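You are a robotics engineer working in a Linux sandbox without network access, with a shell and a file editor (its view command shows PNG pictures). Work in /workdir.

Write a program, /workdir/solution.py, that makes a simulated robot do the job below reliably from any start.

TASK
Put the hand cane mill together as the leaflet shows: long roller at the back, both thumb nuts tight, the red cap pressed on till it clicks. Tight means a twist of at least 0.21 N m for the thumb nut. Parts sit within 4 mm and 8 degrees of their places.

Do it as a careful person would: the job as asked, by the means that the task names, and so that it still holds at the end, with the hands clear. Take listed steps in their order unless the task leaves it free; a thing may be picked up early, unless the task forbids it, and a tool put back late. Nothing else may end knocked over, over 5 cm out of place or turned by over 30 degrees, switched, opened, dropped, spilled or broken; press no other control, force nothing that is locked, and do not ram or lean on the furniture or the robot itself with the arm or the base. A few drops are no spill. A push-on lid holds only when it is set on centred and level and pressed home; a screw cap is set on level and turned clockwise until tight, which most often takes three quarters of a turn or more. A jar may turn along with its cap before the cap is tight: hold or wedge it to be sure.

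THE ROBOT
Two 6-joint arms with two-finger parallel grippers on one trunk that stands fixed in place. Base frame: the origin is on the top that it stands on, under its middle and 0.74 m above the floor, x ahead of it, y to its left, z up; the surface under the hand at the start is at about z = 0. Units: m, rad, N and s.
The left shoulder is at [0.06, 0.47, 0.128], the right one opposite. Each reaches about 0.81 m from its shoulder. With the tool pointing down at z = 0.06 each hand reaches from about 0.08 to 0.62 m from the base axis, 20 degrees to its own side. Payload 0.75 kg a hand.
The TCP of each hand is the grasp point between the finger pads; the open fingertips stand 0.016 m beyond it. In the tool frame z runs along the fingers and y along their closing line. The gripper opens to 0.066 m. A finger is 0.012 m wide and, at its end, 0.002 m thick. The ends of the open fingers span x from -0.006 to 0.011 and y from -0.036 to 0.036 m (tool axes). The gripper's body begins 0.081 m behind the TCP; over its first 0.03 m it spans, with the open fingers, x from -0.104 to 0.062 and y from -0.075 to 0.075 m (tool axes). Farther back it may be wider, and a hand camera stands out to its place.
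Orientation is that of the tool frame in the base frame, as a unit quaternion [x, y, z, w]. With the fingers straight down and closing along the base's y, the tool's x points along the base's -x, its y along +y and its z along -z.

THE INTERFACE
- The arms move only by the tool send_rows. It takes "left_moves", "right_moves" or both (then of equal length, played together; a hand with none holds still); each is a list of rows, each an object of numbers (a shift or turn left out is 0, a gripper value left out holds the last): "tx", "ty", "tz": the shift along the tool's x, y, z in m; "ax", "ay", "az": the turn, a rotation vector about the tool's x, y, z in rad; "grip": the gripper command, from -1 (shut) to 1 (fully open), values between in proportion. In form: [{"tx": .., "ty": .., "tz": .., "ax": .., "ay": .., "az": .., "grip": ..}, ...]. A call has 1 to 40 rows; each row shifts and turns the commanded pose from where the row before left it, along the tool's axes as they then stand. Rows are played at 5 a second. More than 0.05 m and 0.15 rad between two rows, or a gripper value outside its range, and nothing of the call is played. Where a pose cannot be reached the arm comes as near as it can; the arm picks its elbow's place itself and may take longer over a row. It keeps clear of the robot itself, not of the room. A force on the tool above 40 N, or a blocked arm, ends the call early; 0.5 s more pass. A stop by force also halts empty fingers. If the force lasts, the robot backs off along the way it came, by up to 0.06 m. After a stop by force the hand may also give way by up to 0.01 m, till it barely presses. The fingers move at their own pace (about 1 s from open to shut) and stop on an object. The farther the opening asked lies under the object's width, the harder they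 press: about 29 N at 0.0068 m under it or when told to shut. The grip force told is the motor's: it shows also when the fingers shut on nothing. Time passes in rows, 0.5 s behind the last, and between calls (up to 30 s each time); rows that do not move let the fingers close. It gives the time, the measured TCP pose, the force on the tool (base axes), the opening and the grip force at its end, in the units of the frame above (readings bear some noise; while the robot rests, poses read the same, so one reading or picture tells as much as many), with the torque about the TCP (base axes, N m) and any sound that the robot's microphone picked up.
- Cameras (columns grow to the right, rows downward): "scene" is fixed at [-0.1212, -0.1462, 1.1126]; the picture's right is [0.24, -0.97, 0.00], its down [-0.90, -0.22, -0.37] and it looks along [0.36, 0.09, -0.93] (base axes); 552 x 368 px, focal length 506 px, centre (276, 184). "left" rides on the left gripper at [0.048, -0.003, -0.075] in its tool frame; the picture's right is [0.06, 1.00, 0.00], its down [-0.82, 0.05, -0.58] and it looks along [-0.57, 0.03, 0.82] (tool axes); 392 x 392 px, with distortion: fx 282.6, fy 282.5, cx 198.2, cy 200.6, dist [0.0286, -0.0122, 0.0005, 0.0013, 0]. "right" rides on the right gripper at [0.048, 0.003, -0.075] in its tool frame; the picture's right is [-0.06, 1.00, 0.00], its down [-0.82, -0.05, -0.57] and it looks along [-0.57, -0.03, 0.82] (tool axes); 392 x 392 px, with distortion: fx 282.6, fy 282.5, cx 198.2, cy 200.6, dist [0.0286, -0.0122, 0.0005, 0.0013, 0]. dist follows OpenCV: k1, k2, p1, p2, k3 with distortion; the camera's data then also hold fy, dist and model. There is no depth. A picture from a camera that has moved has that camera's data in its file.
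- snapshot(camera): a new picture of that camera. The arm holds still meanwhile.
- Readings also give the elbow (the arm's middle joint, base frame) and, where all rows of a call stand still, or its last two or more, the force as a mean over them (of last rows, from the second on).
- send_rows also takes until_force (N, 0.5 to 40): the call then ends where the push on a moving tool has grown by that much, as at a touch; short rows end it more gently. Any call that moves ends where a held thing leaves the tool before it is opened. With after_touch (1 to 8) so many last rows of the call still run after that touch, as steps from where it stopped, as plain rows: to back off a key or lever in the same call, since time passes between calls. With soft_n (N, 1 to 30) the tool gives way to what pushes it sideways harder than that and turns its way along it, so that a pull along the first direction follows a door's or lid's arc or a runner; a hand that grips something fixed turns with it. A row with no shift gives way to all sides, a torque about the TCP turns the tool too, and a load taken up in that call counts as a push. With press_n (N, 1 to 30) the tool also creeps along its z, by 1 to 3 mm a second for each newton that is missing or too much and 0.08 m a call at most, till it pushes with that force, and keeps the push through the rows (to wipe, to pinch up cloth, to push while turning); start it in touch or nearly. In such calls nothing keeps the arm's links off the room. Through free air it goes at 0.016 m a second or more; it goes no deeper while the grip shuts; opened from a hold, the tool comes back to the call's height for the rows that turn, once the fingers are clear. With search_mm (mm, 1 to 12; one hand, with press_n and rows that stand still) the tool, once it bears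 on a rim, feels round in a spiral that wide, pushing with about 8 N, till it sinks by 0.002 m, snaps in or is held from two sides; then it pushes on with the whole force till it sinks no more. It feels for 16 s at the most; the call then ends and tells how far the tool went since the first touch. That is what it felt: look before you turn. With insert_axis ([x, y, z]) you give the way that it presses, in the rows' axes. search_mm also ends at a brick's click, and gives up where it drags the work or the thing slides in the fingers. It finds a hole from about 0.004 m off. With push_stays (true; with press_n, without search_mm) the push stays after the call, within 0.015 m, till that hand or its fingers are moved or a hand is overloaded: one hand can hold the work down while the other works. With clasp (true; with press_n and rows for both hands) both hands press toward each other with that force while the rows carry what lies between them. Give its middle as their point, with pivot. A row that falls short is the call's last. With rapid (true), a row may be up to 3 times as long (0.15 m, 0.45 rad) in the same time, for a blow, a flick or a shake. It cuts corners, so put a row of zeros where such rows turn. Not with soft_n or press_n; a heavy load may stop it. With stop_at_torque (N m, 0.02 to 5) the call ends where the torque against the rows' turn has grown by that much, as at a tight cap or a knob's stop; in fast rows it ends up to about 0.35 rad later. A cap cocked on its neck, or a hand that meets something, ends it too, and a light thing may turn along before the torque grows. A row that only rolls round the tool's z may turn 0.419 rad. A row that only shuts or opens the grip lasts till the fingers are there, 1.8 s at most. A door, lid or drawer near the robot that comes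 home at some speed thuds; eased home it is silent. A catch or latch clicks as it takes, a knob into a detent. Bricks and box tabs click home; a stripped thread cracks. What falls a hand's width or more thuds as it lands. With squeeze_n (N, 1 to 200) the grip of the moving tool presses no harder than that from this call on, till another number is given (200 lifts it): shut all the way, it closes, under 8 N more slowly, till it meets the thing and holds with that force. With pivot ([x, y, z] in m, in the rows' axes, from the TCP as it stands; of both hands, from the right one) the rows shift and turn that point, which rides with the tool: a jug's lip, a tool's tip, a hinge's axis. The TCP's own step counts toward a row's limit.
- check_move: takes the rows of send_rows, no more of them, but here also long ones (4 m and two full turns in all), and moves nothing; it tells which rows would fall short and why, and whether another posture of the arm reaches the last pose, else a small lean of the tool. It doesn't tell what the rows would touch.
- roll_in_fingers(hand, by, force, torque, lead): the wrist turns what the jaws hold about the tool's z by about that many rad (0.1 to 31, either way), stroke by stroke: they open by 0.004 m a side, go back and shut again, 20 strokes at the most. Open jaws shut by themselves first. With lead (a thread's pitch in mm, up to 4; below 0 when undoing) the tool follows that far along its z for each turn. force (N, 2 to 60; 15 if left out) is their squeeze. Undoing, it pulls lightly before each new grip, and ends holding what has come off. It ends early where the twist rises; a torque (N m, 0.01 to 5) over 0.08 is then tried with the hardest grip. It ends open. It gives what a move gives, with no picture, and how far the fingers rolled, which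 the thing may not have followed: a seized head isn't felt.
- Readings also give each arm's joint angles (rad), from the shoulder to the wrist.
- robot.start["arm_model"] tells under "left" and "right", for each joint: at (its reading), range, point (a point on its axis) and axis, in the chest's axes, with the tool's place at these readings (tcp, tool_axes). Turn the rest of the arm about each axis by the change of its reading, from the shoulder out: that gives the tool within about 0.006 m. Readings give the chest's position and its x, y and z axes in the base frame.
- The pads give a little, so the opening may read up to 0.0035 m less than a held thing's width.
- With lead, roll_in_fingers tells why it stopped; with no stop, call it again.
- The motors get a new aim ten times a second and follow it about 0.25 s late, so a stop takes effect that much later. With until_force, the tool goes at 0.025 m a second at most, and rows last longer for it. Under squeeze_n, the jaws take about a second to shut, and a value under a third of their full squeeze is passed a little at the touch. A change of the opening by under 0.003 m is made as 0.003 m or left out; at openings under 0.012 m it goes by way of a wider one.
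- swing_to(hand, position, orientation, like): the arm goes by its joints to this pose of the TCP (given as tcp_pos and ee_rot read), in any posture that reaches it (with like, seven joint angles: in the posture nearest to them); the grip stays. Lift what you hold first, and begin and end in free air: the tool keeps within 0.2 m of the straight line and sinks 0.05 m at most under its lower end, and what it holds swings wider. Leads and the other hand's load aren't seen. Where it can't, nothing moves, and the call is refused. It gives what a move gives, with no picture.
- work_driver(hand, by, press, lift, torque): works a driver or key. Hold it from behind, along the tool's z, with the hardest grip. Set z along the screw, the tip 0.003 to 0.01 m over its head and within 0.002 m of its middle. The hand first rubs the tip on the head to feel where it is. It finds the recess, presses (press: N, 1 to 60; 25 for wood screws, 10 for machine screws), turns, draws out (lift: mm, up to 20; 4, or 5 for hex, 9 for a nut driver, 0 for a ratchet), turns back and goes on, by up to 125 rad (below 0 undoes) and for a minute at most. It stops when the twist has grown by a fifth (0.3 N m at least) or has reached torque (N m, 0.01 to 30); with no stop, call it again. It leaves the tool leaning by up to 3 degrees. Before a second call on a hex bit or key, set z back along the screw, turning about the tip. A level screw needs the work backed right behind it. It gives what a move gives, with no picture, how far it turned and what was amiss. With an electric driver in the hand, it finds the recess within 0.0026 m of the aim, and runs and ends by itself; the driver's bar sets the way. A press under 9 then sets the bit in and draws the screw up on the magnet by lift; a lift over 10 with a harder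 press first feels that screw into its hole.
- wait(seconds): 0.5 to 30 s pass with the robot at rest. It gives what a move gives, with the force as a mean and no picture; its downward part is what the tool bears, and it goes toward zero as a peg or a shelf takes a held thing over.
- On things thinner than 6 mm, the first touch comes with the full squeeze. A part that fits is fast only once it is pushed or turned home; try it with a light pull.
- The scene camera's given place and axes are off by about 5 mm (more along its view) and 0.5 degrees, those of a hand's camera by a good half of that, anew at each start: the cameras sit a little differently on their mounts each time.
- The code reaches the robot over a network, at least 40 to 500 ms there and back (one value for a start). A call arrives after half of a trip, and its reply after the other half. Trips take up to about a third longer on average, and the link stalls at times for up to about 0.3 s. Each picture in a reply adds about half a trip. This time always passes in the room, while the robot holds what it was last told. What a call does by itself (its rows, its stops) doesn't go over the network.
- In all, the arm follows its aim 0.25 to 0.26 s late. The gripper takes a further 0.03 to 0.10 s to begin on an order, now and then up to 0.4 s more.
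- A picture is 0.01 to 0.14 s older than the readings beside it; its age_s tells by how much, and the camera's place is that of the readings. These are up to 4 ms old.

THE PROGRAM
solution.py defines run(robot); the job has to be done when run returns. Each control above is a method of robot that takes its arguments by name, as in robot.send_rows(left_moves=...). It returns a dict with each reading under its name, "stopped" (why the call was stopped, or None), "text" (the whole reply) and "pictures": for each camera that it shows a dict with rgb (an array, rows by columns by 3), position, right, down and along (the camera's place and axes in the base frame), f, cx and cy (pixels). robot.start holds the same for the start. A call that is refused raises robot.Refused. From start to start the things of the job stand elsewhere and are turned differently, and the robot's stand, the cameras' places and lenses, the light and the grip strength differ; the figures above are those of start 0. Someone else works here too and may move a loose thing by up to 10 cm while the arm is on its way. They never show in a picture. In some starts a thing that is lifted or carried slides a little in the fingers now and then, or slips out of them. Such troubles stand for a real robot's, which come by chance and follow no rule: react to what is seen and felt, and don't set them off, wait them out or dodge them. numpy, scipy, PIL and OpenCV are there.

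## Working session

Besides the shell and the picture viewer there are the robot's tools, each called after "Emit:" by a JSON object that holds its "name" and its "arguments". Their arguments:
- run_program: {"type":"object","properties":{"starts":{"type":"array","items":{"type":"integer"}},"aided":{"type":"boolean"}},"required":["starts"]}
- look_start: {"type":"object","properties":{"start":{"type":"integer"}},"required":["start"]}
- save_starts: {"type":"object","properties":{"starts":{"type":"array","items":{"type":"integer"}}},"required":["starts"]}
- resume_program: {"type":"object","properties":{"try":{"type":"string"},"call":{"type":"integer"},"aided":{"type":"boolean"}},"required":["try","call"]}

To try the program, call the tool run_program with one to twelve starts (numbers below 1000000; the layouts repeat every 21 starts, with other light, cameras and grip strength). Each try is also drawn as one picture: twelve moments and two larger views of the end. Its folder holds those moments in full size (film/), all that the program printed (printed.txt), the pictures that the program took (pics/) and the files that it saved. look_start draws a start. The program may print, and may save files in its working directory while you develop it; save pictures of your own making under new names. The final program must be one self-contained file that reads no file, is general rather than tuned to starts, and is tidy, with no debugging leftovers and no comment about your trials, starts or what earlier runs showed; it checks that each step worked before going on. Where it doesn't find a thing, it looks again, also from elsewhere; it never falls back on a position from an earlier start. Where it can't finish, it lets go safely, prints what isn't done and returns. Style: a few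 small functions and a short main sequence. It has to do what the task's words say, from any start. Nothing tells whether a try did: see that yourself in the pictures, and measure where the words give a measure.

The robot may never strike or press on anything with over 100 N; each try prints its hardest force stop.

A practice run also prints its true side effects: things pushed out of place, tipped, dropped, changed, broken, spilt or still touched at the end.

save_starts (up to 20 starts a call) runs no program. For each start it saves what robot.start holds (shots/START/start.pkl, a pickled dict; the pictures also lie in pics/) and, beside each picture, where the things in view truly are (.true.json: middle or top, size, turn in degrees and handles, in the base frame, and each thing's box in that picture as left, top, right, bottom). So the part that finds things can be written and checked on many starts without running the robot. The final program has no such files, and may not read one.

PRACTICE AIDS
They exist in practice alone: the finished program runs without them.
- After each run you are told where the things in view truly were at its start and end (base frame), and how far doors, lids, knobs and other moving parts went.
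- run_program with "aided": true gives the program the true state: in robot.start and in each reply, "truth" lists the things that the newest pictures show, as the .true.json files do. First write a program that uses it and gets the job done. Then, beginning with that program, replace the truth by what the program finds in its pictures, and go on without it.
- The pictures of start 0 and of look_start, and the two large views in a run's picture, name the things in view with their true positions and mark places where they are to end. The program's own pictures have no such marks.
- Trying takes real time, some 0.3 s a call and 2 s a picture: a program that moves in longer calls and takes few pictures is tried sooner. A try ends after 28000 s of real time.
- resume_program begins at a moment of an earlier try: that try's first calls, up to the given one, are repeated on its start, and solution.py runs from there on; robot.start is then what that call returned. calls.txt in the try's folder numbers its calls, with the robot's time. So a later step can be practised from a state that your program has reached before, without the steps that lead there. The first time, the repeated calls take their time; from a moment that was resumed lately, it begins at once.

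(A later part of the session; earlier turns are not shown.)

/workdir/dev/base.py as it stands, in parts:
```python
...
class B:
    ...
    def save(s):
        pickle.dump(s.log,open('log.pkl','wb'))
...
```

View /tmp/s77.png

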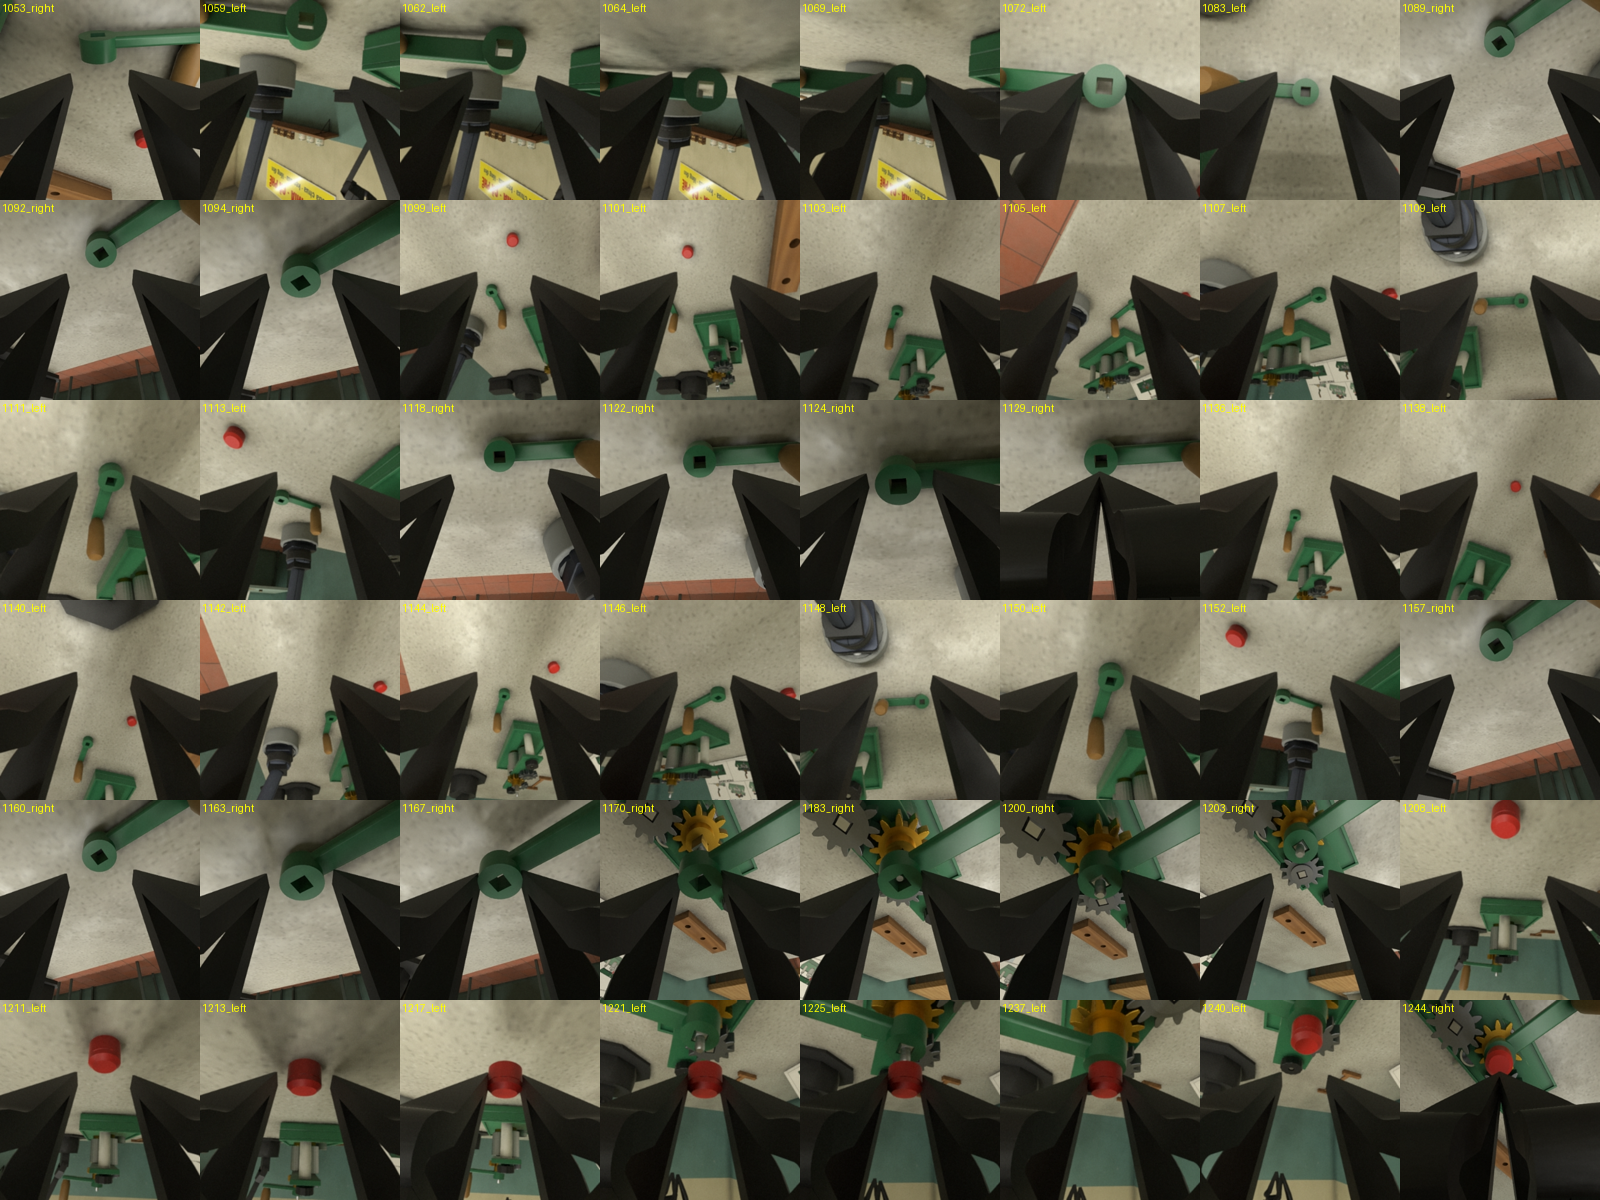

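View /tmp/s76.png

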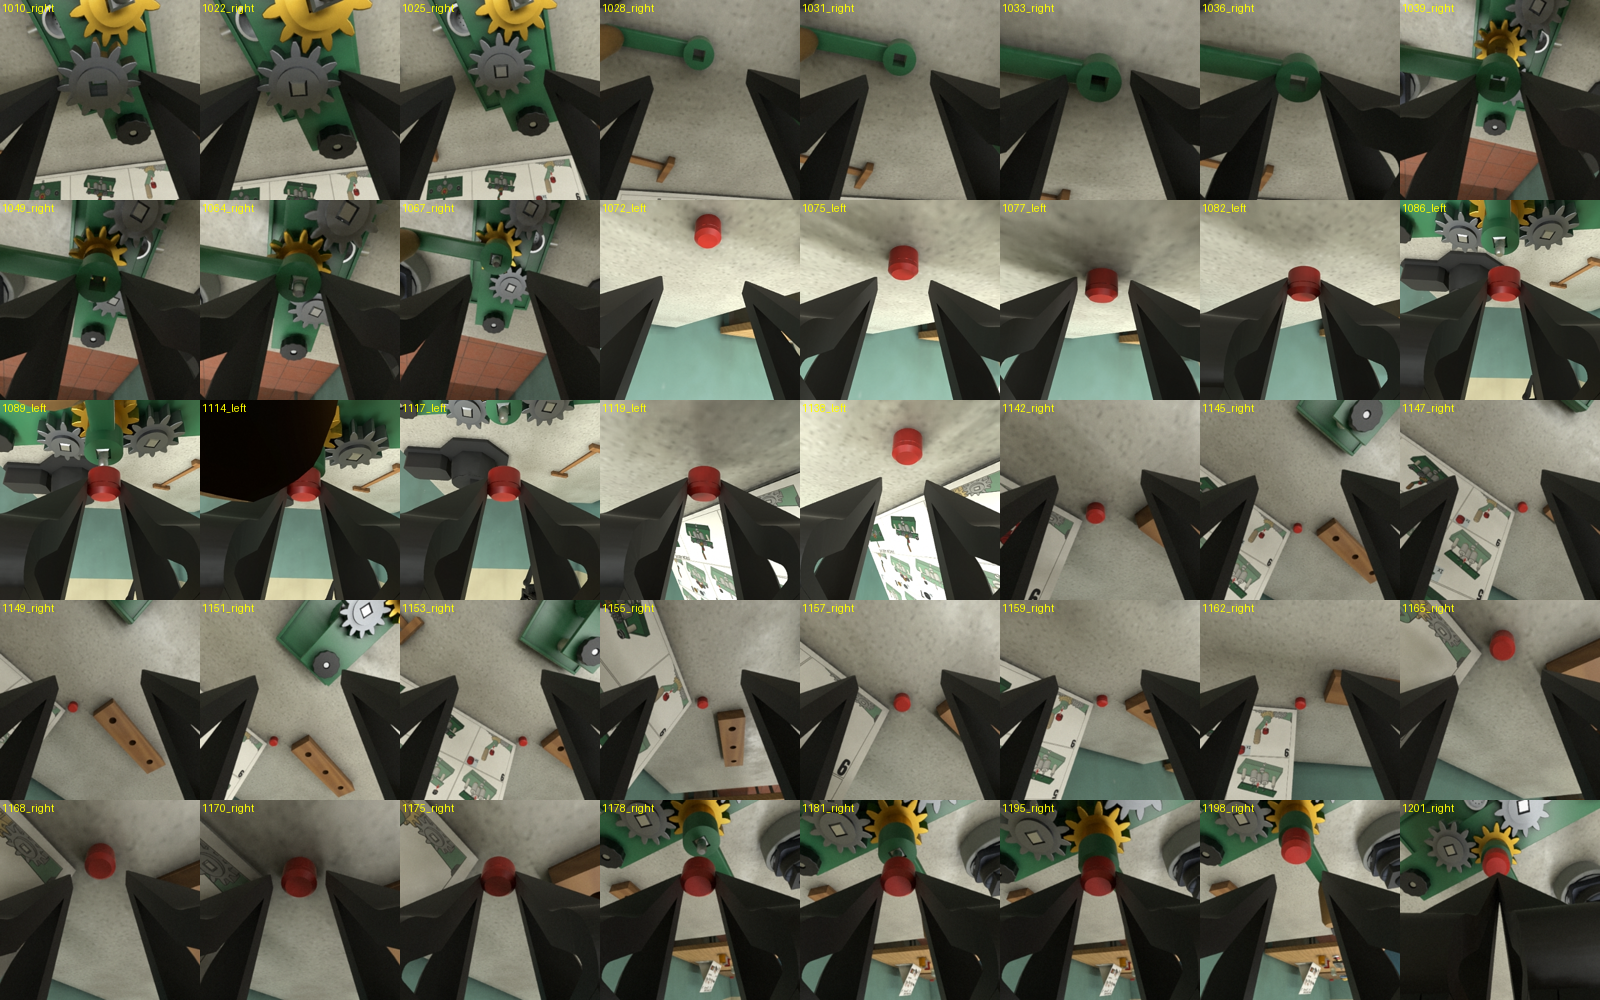

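View /tmp/s81.png

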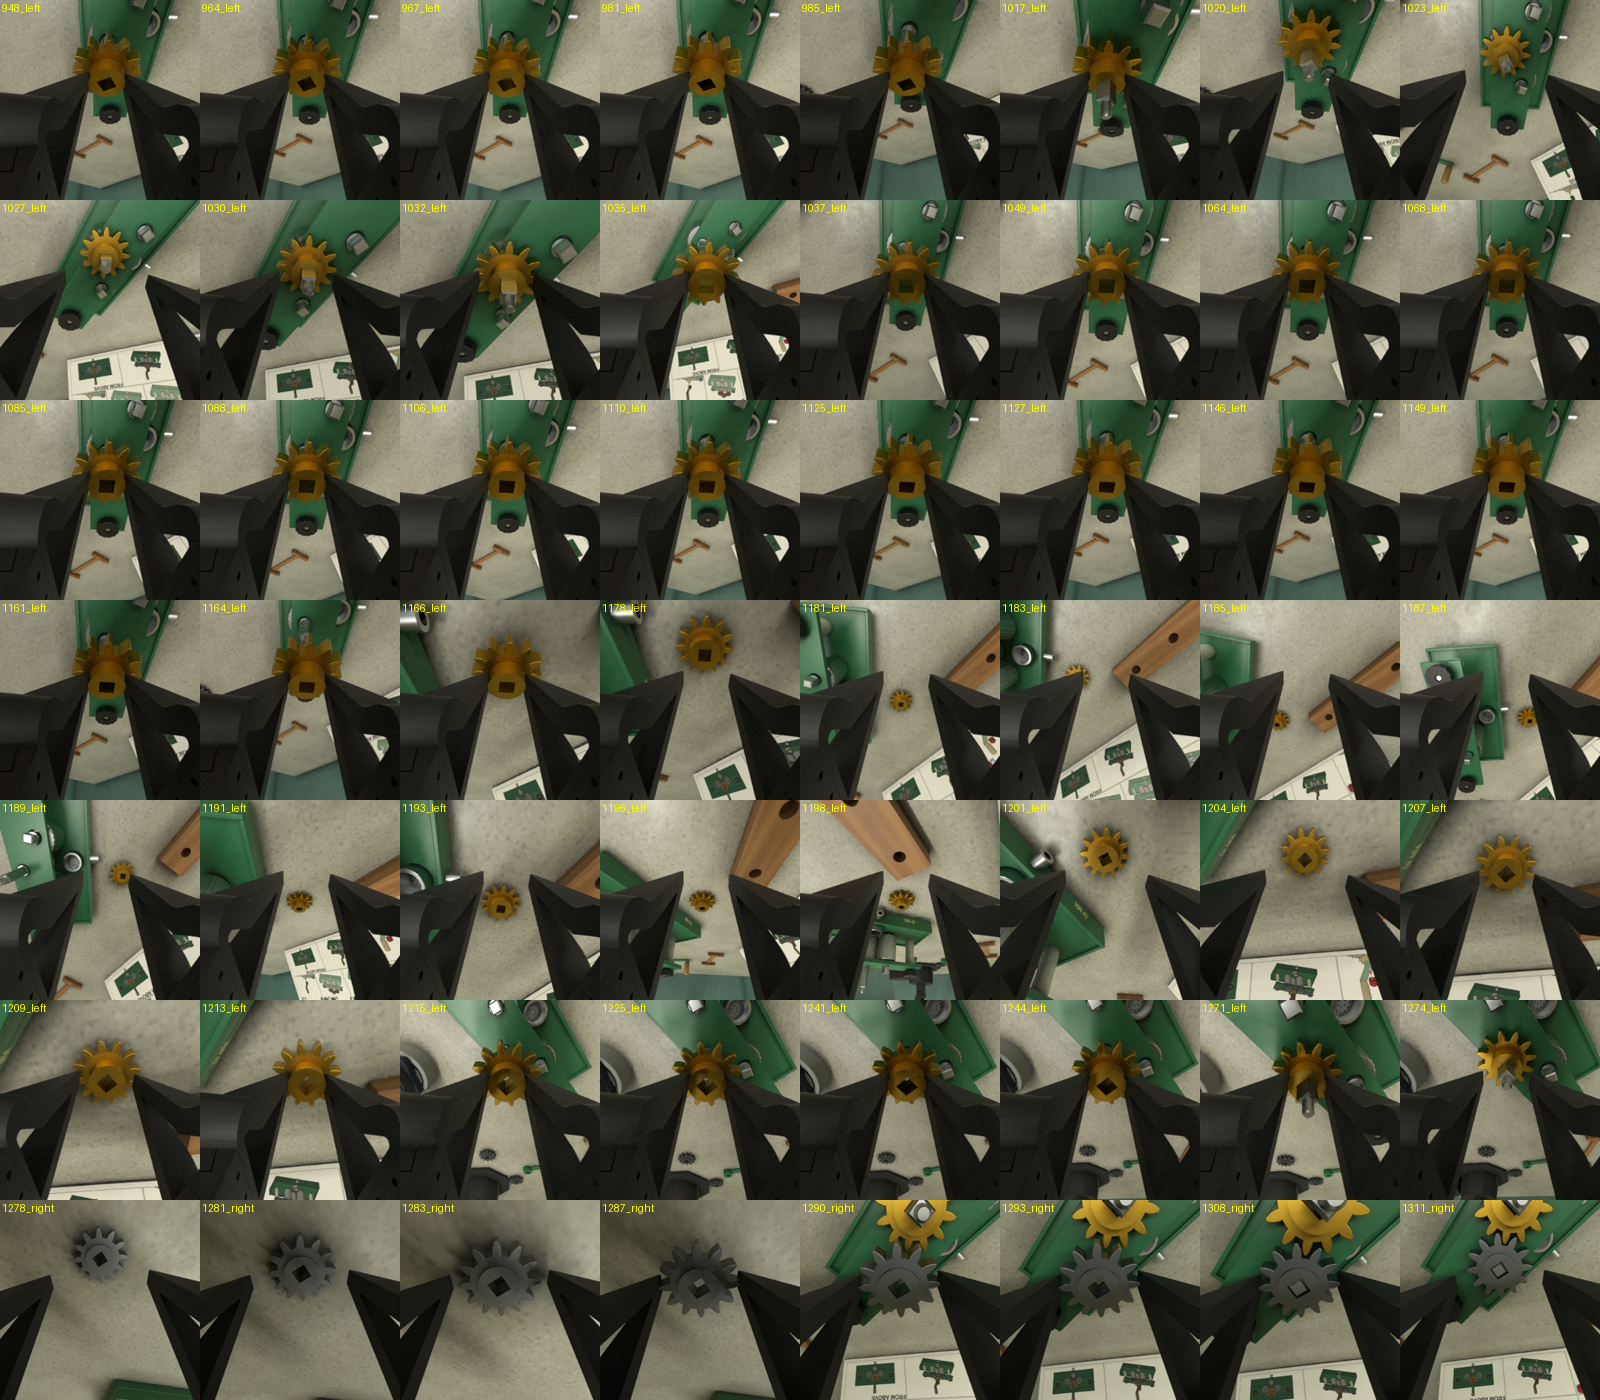

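```bash
cd /workdir; python3 - <<'EOF'
import glob,os
from PIL import Image, ImageDraw
def files(s): return sorted(glob.glob(f'runs/047_start{s}/pics/*.png'),key=lambda f:(int(os.path.basename(f).split('_')[0]),f))
def sheet(fs,out,W=8):
    M=Image.new('RGB',(W*200,200*((len(fs)+W-1)//W)))
    for i,f in enumerate(fs):
        im=Image.open(f).convert('RGB').resize((200,200)); ImageDraw.Draw(im).text((2,2),os.path.basename(f)[:-4],fill=(255,255,0)); M.paste(im,((i%W)*200,(i//W)*200))
    M.save(out)
sheet(files(77)[-95:-47],'/tmp/s77b.png')
fs=sorted(glob.glob('runs/047_start77/film/*.png'))[8:12]
M=Image.new('RGB',(1280,800))
for i,f in enumerate(fs): M.paste(Image.open(f).convert('RGB'),((i%2)*640,(i//2)*400))
M.save('/tmp/s77c.png'); print(fs)
EOF
grep -n "stopped short" -B12 solution.py | sed -n 1,40p
```

```text
['runs/047_start77/film/08_1362s.png', 'runs/047_start77/film/09_1769s.png', 'runs/047_start77/film/10_2179s.png', 'runs/047_start77/film/11_2616s.png']
626-        self.reply = reply
627-
628-    def lag(self, angles, way):
629-        """How far each joint's aim must lead the joint to move it the given way, against weight and friction."""
630-        poses = self.chain(angles)
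631-        elbow, wrist, tool = (apply(inv(poses[1]), poses[k][:3, 3])[0] / 1000 for k in (2, 3, 6))
632-        load = 0.9 * elbow + wrist + 0.5 * tool
633-        sag = np.array([0, -23 * load, -16 * (wrist + 0.5 * tool - 1.5 * elbow), 0, -20 * (tool - wrist), 0])
634-        friction = np.array([2.3, 4 + 12 * abs(load), 7.3, 2.3, 3.8, 2])
635-        return (sag + way * friction) / 1000 + self.drift
636-
637-    def send(self, aims, **options):
638:        """Plays rows through the given aims of the tool. False if the robot stopped short."""
--
682-        """Shifts the aim by as much as some near poses are from the tool, so that a push that it has is kept."""
683-        here, aim, aims = self.joints, self.solve(self.aim), []
684-        for pose in poses:
685-            there, rows = self.line(pose, pose)[0], int(norm((pose - self.forward(here))[:3, 3]) / pace) + 1
686-            way = np.where(abs(there - here) * WRIST > 3e-4, np.sign(there - here), self.way)
687-            aim = aim + 0.6 * (self.lag(here, way) - self.lag(here, self.way))
688-            aims += [self.forward(aim + (there - here) * k / rows) for k in range(1, rows + 1)]
689-            aim, here, self.way = aim + there - here, there, way
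690-        self.play(aims)
691-
692-    def play(self, aims):
693-        if not self.send(aims + 2 * aims[-1:]):
694:            raise Trouble('the %s arm stopped short' % self.side)
--
698-        start = self.pose if start is None else start
699-        step = gap(start, goal)
700-        count = int(max(norm(step[:3]) / 15, norm(step[3:]) / 0.1)) + 1
701-        path = [self.solve(start @ nudge(step * k / count)) for k in range(1, count + 1)]
702-        if any(angles is None for angles in path):
703-            raise Trouble('a pose is out of reach')
704-        return path
705-
706-    def move(self, goal, pace=8, free=True):
707-        self.follow(self.line(goal), pace, free)
708-
709-    def roll(self, by, step, **options):
```

View /tmp/s77b.png

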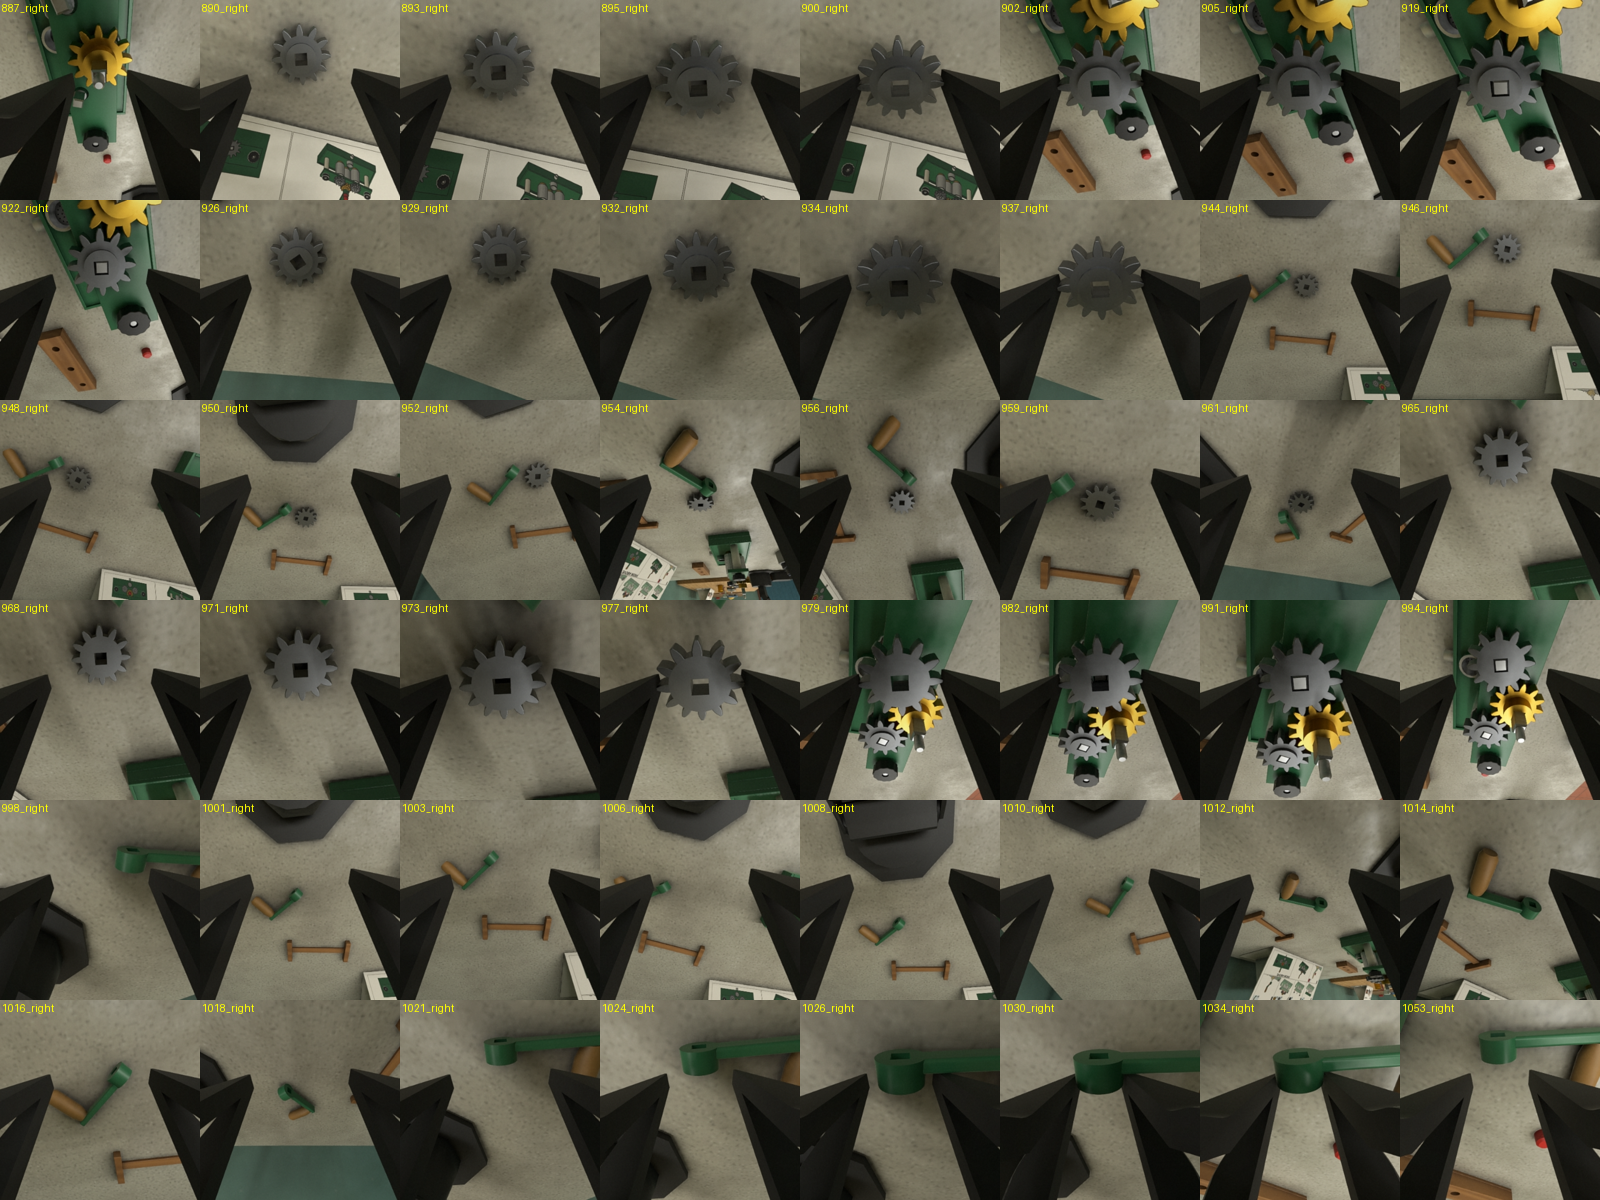

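View /tmp/s77c.png

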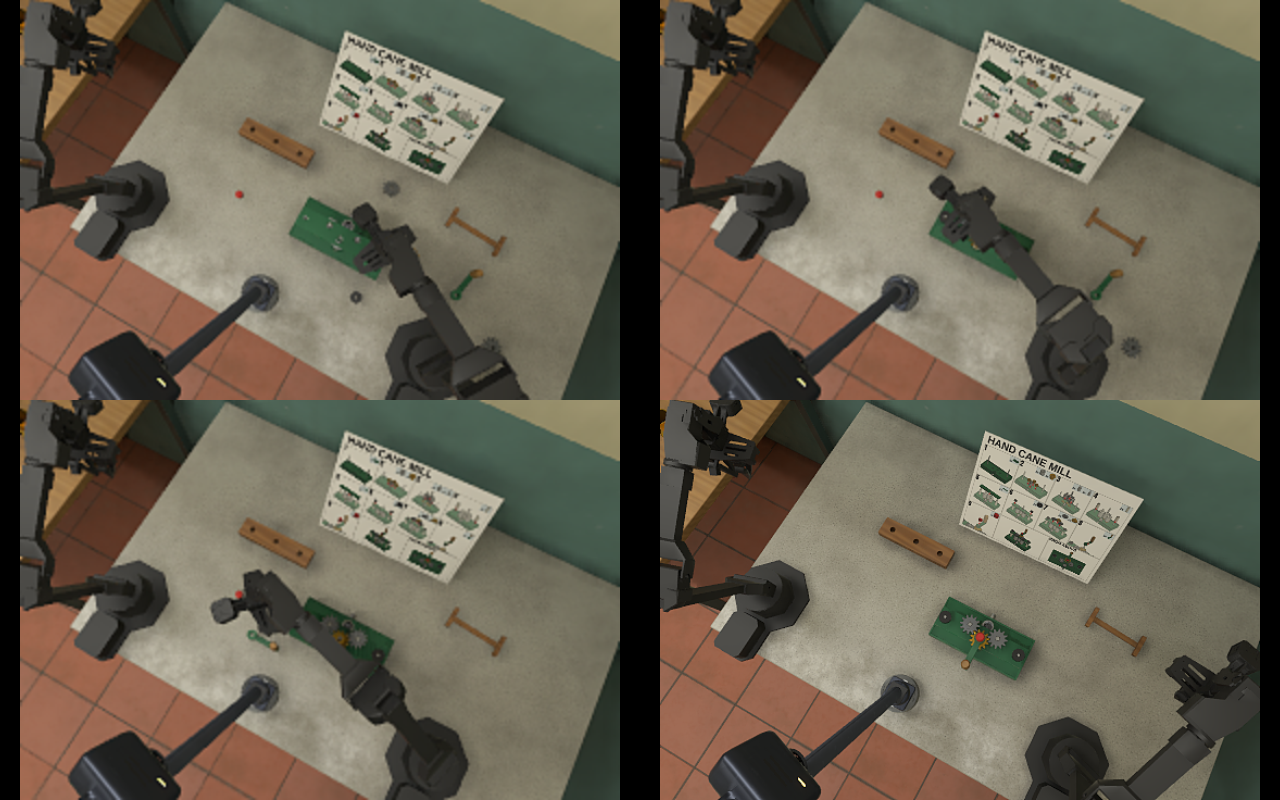

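```bash
cd /workdir; python3 - <<'EOF'
from PIL import Image, ImageDraw
ns=['922_right','934_right','973_right','994_right','1170_right','1109_left']
M=Image.new('RGB',(3*520,2*520))
for i,n in enumerate(ns):
    im=Image.open(f'runs/047_start77/pics/{n}.png').convert('RGB').resize((520,520),Image.LANCZOS); ImageDraw.Draw(im).text((2,2),n,fill=(255,255,0)); M.paste(im,((i%3)*520,(i//3)*520))
M.save('/tmp/g77.png')
EOF
cat src/c_parts.py; cat src/h_explore.py
```

```text
# ---------------------------------------------------------------- the mill's parts

FLOOR = 30
BEARINGS = [(0, 22.6), (-39.85, -0.45), (39.85, -0.45)]
STUDS = [(-105.3, 11.25), (105.3, 11.25)]
CUP_SEAT = (0, -33)
PLATE_Y = 11.4


def roller(top, *extra):
    return Shape(rod((6.5, 0), (7.5, 1), (7.5, 17)), rod((21.3, 17), (22, 17.7), (22, 73.7), (21.3, 74.4)),
                 rod((7.5, 74.4), (7.5, 88.6)), Solid(np.r_[square(9.9, 88.6), square(9.9, top - 1), square(8, top)]), *extra,
                 marks=[(circle(21.3, 74.4), ANY), (circle(21.3, 17), ANY)])


def gear(top):
    flank = [(18, 2.7), (20.5, 2.6), (23, 2.1), (25.9, 0.8)]
    tooth = [(r, -w, 11.8) for r, w in flank] + [(r, w, 11.8) for r, w in flank[::-1]]
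    teeth = np.vstack([apply(spin(k * 30 * DEG), tooth) for k in range(12)])
    blades = [box((18, 25.5), (-0.8, 0.8), (0, 11.8), UNSEEN).moved(spin(k * 30 * DEG)) for k in range(12)]
    return Shape(rod((18, 0), (18, 11.8), cue=UNSEEN), rod((13, 11.8), (13, top)), *blades,
                 marks=[(teeth, ANY), (square(10.5, top), DARK)], under=[(teeth * [1, 1, 0], ANY), (square(10.5, 0), DARK)])


SHAPES = {
    'foot': Shape(box((-134.9, 134.9), (-60.9, 60.9), (3.6, FLOOR), UNSEEN),
                  *[box((-134.9, 134.9), (y * 56.2, y * 60.9), (FLOOR, 35), UNSEEN) for y in (-1, 1)],
                  *[box((x * 130.2, x * 134.9), (-60.9, 60.9), (FLOOR, 35), UNSEEN) for x in (-1, 1)],
                  *[rod((3.9, FLOOR), (3.9, 120), (2.9, 121), at=stud) for stud in STUDS],
                  skins=[box((-134.9, 134.9), (-60.9, 60.9), (3.6, 35), GREEN)],
                  marks=[(circle(11.3, FLOOR, *at), DARK) for at in BEARINGS]
                  + [(circle(17.2, FLOOR, *CUP_SEAT), DARK)]),
    'bush': Shape(rod((10.2, 0), (11, .8), (11, 13.5), cue=BRASS), rod((16, 13.5), (16, 21.9), (15.4, 22.5), cue=BRASS),
                  marks=[(circle(9.2, 22.5), ANY), (circle(15.7, 22.3), ANY)], under=[(circle(8, 0), ANY)]),
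    'cup': Shape(rod((14, 0), (16, 2), (16, 29.3), (15.3, 30)), marks=[(circle(12.9, 30), DARK)]),
    'short roller': roller(104),
    'long roller': roller(128.5, rod((3.4, 128.5), (3.4, 137.7), (1.8, 140))),
    'spacer': Shape(rod((11, 0), (11, 69)), marks=[(circle(11, 69), LIGHT), (circle(5, 69), DARK)],
                    under=[(circle(11, 0), ANY), (circle(5, 0), DARK)]),
    'plate': Shape(box((-123, 123), (-27, 27), (0, 8), GREEN),
                   marks=[(circle(8.1, 8, x, y - PLATE_Y), ANY) for x, y in BEARINGS]
                   + [(circle(4.5, 8, x, y - PLATE_Y), ANY) for x, y in STUDS]),
    'nut': Shape(rod((11, 0), (11, 6), cue=DARK), rod((15.9, 6), (15.9, 16), cue=DARK),
                 marks=[(circle(4, 16), DARK), (circle(15.8, 16), DARK)], under=[(circle(4, 0), DARK)]),
    'gear': gear(15),
    'drive gear': gear(24),
    'crank': Shape(rod((14, 0), (14, 16), cue=GREEN), box((-7.5, 7.5), (0, 86), (0, 6.5), GREEN),
                   rod((7.3, 6.5), (10.8, 14), (10.8, 58), (7.9, 63), at=(0, 76.5), cue=BRASS),
                   marks=[(square(10.4, 16), DARK)]),
    'cap': Shape(rod((10.85, 0), (10.85, 13.5), (8.1, 17), cue=RED), under=[(circle(3.6, 0), DARK)]),
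    'rack': Shape(box((-118, 118), (-29, 29), (0, 19), BRASS), marks=[(circle(8.6, 19, x), DARK) for x in (-82, 0, 82)]),
    'plate rest': Shape(box((-95, 95), (-38, 38), (0, 8))),
    'leaflet': Shape(Solid([(x, y, z) for x, z in ((0, 0), (140, 275), (170, 0)) for y in (-210, 210)], UNSEEN),
                     marks=[(np.array([(-1, 210, 0), (-1, -210, 0), (139, -210, 275), (139, 210, 275)]), ANY)]),
    'wall': Shape(box((0, 100), (-800, 800), (0, 600))),
    'unexplored table': Shape(box((-100, 800), (-800, 800), (0, 135))),
    'unexplored back': Shape(box((540, 800), (-800, 800), (135, 600))),
}

# How a part is held: its width there, how far down the fingertips go, the hand's headings, and whether on flats.
Hold = namedtuple('Hold', 'width tips headings flats', defaults=(range(0, 360, 15), False))
HOLDS = {'cup': Hold(32, 19), 'bush': Hold(32, 16), 'spacer': Hold(22, 48), 'nut': Hold(32, 6), 'cap': Hold(22, 4),
         'short roller': Hold(10, 90, (0, 180, 90, 270), True), 'long roller': Hold(10, 108, (0, 180, 90, 270), True),
         'plate': Hold(54, 1, (0, 180), True), 'gear': Hold(52, 2.5, range(0, 360, 30)), 'drive gear': Hold(26, 14.5),
         'crank': Hold(28, 9.5, (0, 180, 15, 195, -15, 165, 30, 210, -30, 150))}
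UPTURNED_HOLDS = {'cup': Hold(32, 19), 'bush': Hold(32, 1.5), 'nut': Hold(32, 2), 'cap': Hold(22, 6),
                  'gear': Hold(52, 5, range(0, 360, 30)), 'drive gear': Hold(52, 14, range(0, 360, 30))}
ROLLERS = 'short roller', 'long roller'

# How a thing is found: how many there are, its tint, the height that it stands at, and its turns in degrees.
Kind = namedtuple('Kind', 'count tint height turns')
ROUND, ANY_TURN = [0], np.arange(0, 360, 7.5)
KINDS = {'leaflet': Kind(1, ANY, 0, range(-30, 31, 4)), 'foot': Kind(1, GREEN, 0, ANY_TURN),
         'plate': Kind(1, GREEN, 14, ANY_TURN), 'rack': Kind(1, BRASS, 0, ANY_TURN[:24]),
         'crank': Kind(1, GREEN, 0, ANY_TURN), 'drive gear': Kind(1, BRASS, 0, [0, 10, 20]),
         'bush': Kind(3, BRASS, 0, ROUND), 'cap': Kind(1, RED, 0, ROUND), 'nut': Kind(2, ANY, 0, ROUND),
         'gear': Kind(2, ANY, 0, [0, 10, 20]), 'cup': Kind(1, ANY, 0, ROUND), 'spacer': Kind(2, ANY, 0, ROUND),
         'long roller': Kind(1, ANY, 0, ROUND), 'short roller': Kind(2, ANY, 0, ROUND)}
MAY_LIE = {'spacer'}, {*ROLLERS}
RACK_FLOOR = 7

# The tilts, in degrees, at which a thing may come to rest after a fall, and the heights of the mill's flat tops.
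FALLEN = {**dict.fromkeys(UPTURNED_HOLDS, (0, 90, 180)), **dict.fromkeys(('spacer', *ROLLERS), (0, 90)),
          'bush': (0, 69, 90, 180), 'crank': (0, 90, -90)}
DECKS = FLOOR, 107

# A roller's flutes help to tell it from other things, though not to fix its place.
FLUTES = [(np.array([point, point + [0, 0, 45]]), ANY) for point in circle(22.1, 23, sides=8)]
LOOKS = SHAPES | {name: Shape(*SHAPES[name].solids, marks=SHAPES[name].marks + FLUTES) for name in ROLLERS}


# ---------------------------------------------------------------- looking over the table

SURVEY = np.array([(220, 640, 0), (380, 620, 0), (300, 540, 0), (460, 460, 0), (400, 380, 0), (440, 280, 0), (300, 300, 0),
                   (360, 160, 0), (300, 0, 0), (140, 220, 0), (100, 140, 0)])
OFFSETS = (0, 0, 0), (70, 40, 0), (-60, -50, 0)
SQUARE_END = Shape(Solid(np.r_[square(9.9, 93), square(9.9, 104)]))
LONG_END = Shape(Solid(np.r_[square(9.9, 106), square(9.9, 128)]), rod((3.4, 128.5), (3.4, 137.7), (1.8, 140)))


@contextmanager
def keeping_high(bench):
    """Keeps the hands above anything that may stand on the table, and off its back till the leaflet has been found there."""
    for arm in bench.arms:
        bench.lift(arm, 165)
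    zones = [Thing('unexplored table', frame())] + [Thing('unexplored back', frame())] * bench.missing('leaflet')
    bench.things += zones
    try:
        yield
    finally:
        bench.things = [thing for thing in bench.things if thing not in zones]


def overview(bench):
    for arm in bench.arms:
        bench.park(arm)
    picture = bench.robot.snapshot(camera='scene')['pictures']['scene']
    return View(picture, camera_pose(picture), [body for arm in bench.arms for body in arm.bodies(arm.joints)])


def look_at(bench, arm, targets):
    return tour(bench, arm, [goal for target in targets for goal in itertools.islice(viewpoints(bench, arm, target, (330, 380)), 1)])


def survey(bench, arm, offset):
    return look_at(bench, arm, (SURVEY + offset) * [1, np.sign(arm.shoulder[1]), 1])


def look_round(bench, arm, target, distances, count):
    return tour(bench, arm, varied(arm, viewpoints(bench, arm, target, distances), count))


def tell_rollers(bench):
    """Looks closely at the rollers to tell which is the long one, and which way round those that lie are."""
    rollers, lengths = [thing for thing in bench.loose() if thing.name in ROLLERS], []
    for roller in rollers:
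        ends = [roller.pose, end_for_end(roller.shape, roller.pose)][:1 + roller.lying]
        screens, scores = bench.standing(roller), np.zeros((len(ends), 2))
        for view in look_round(bench, bench.nearest(roller.middle), roller.middle + 20 * roller.pose[:3, 2], (190, 240, 290), 3):
            for row, end in zip(scores, ends):
                pose = refit(view, SHAPES['short roller'], end, 8, (3, 3, 1, .01, .01, .03), screens).pose
                row += [max(evidence([view], shape, turned, screens) for turned in turns(pose, 22.5, 90))
                        for shape in (SQUARE_END, LONG_END)]
        best = (scores[:, 0] + scores[:, 1].clip(0)).argmax()
        log('ROLLER', roller.name, roller.middle, scores.ravel())
        roller.pose = ends[best]
        lengths.append(scores[best, 1])
    for k, roller in enumerate(rollers):
        roller.name = ROLLERS[int(k == np.argmax(lengths))]


def find_foot(bench, whole):
    """Finds the foot roughly: in the fixed camera's picture, or else in single pictures of the hands' cameras."""
    locate(bench, [whole], ['foot'])
    for offset in OFFSETS:
        if bench.missing('foot'):
            views = [view for arm in bench.arms for view in survey(bench, arm, offset)]
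            found = [candidate for view in views for candidate in candidates([view], 'foot', 0, 0, FIXTURES) if candidate.score > 5]
            if found:
                bench.things.append(max(found, key=lambda candidate: candidate.score).thing)
                calibrate(bench, views, 55)


def look_ahead(bench, arm):
    """A picture of the table's far side."""
    target = np.r_[np.mean(FAR_SIDE, 0), 110]
    return tour(bench, arm, [viewpoint(arm, target, 490, bearing(arm, target), 1.1)])


def explore(bench):
    """Calibrates the arms and their cameras, and finds everything on the table."""
    for arm in bench.arms:
        calibrate_camera(arm)
        arm.rezero()
    with keeping_high(bench):
        whole = overview(bench)
        find_foot(bench, whole)
        views = [view for arm in bench.arms for view in look_ahead(bench, arm)
                 + look_round(bench, arm, bench.foot.middle, (260, 310, 360, 420), 6) + survey(bench, arm, OFFSETS[0])]
        calibrate(bench, views, 40)
        locate(bench, [whole, *views], ['leaflet'], FAR_SIDE)
        bench.things += [Thing('wall', thing.pose @ frame((225, 0, 0))) for thing in bench.things if thing.name == 'leaflet']
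        log('LEAFLET', [(thing.pose[:2, 3], yaw_of(thing.pose) / DEG) for thing in bench.things if thing.name == 'leaflet'])
        locate(bench, views, [name for name, kind in KINDS.items() if kind.tint != ANY])
        calibrate(bench, views, 14)
        locate(bench, views, KINDS)
        for offset in OFFSETS[1:]:
            if any(map(bench.missing, KINDS)):
                views += [view for arm in bench.arms for view in survey(bench, arm, offset)]
                locate(bench, views, KINDS)
    tell_rollers(bench)
    bench.things += [Thing('plate rest', above(plate.pose, -plate.bottom)) for plate in bench.loose('plate')]
    bench.things += [Thing(name, frame((300, 0, 0)), lost=True) for name in HOLDS for _ in range(bench.missing(name))]


# ---------------------------------------------------------------- finding what has fallen or been moved

def attitudes(shape, pose):
    """Poses round the given one, and round that turned end for end, with the shape's core at the origin."""
    step = min(np.pi / 8, 9 / shape.radius)
    wobbles = [frame(turn=ring * step * np.array([np.cos(way), np.sin(way), 0])) for ring in range(5)
               for way in np.linspace(0, 2 * np.pi, round(2 * np.pi * np.sin(ring * step) / step) or 1, endpoint=False)]
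    return [frame(-apply(end, shape.core)) @ end @ frame(shape.core) @ wobble @ frame(-shape.core)
            for end in (pose, end_for_end(shape, pose)) for wobble in wobbles]


def settle(views, shape, guess, screens):
    """The pose near a guess that fits close views best, however the shape lies."""
    spots, fits = apply(guess, shape.core) + np.mgrid[-12:13:3, -12:13:3, -15:10:4].reshape(3, -1).T, []
    for _, pose in sorted((best_spot(views, shape, attitude, spots, 2.5) for attitude in attitudes(shape, guess)),
                          key=lambda entry: -entry[0])[:14]:
        pose = fit(views, shape, pose, (4, 4, 4, .2, .2, .2), frame(apply(pose, shape.core)), spans=(7, 5, 3, 3, 2), screens=screens).pose
        each = [fit([view], shape, pose, (1, 1, 1, .01, .01, .01), spans=(3, 2), screens=screens) for view in views]
        count = sum(found.count for found in each)
        fits.append(Fit(pose, sum(found.quality * found.count for found in each) / (count + 20), count))
    return max(fits, key=lambda found: found.quality)


def examine(bench, thing, screens):
    """Looks at a thing from close by and from several sides to settle its pose. False if it isn't there."""
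    views = look_round(bench, bench.nearest(thing.middle), thing.middle, (190, 240, 290), 4)
    if len(views) < 2:
        return False
    found = settle(views, thing.shape, thing.pose, screens)
    log('EXAMINE', thing.name, thing.middle, round(found.quality, 2), found.count, apply(found.pose, thing.shape.core), round(tilt_of(found.pose) / DEG))
    thing.pose = end_for_end(thing.shape, found.pose) if thing.name in ROLLERS and tilt_of(found.pose) > 2.3 else found.pose
    if KINDS[thing.name].turns is ROUND:
        thing.pose = thing.pose @ spin(np.arctan2(-thing.pose[2, 1], -thing.pose[2, 0]))
    return found.quality > 0.51


def searches(bench, spot):
    """More and more pictures, with the area that they cover: first round a spot, then of the whole table."""
    with keeping_high(bench):
        views = look_at(bench, bench.nearest(spot), [spot, *spot + circle(75, 0, sides=4)])
    yield views, (spot - 150, spot + 150)
    for offset in OFFSETS:
        with keeping_high(bench):
            views += [view for arm in bench.arms for view in survey(bench, arm, offset)]
        yield views, TABLE


def likelihood(candidate):
    """A candidate's score; that of a gear on its teeth counts less, as any straight edge looks like one."""
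    return candidate.score * (0.4 if candidate.thing.lying and candidate.thing.name.endswith('gear') else 1)


def look_again(bench, thing):
    """Finds a thing that isn't where it was, on the table or on the mill."""
    whole, tried = thing is bench.foot, []
    screens = [(other.shape, other.pose) for other in bench.things
               if other.name in KINDS and not (other.lost or whole and other.fitted)] + FIXTURES
    rests = list(itertools.product(FALLEN.get(thing.name, [0]), {0, KINDS[thing.name].height, *DECKS * (not whole)}))
    for views, area in searches(bench, thing.middle * [1, 1, 0]):
        found = [candidate for rest in rests for candidate in candidates(views, thing.name, *rest, screens, area)]
        enough = len(tried) + 3
        for score, guess in sorted(found, key=likelihood, reverse=True):
            if score > 2.7 and len(tried) < enough and all(norm(guess.middle - other) > 20 for other in tried):
                log('CANDIDATE', round(score, 1), guess.middle, round(tilt_of(guess.pose) / DEG))
                tried.append(guess.middle)
                if whole:
                    bench.move_mill(guess.pose)
                thing.pose = guess.pose
                if whole or examine(bench, thing, screens):
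                    thing.lost = thing.known = False
                    return
    raise Lost('the %s does not show anywhere' % thing.name)
```

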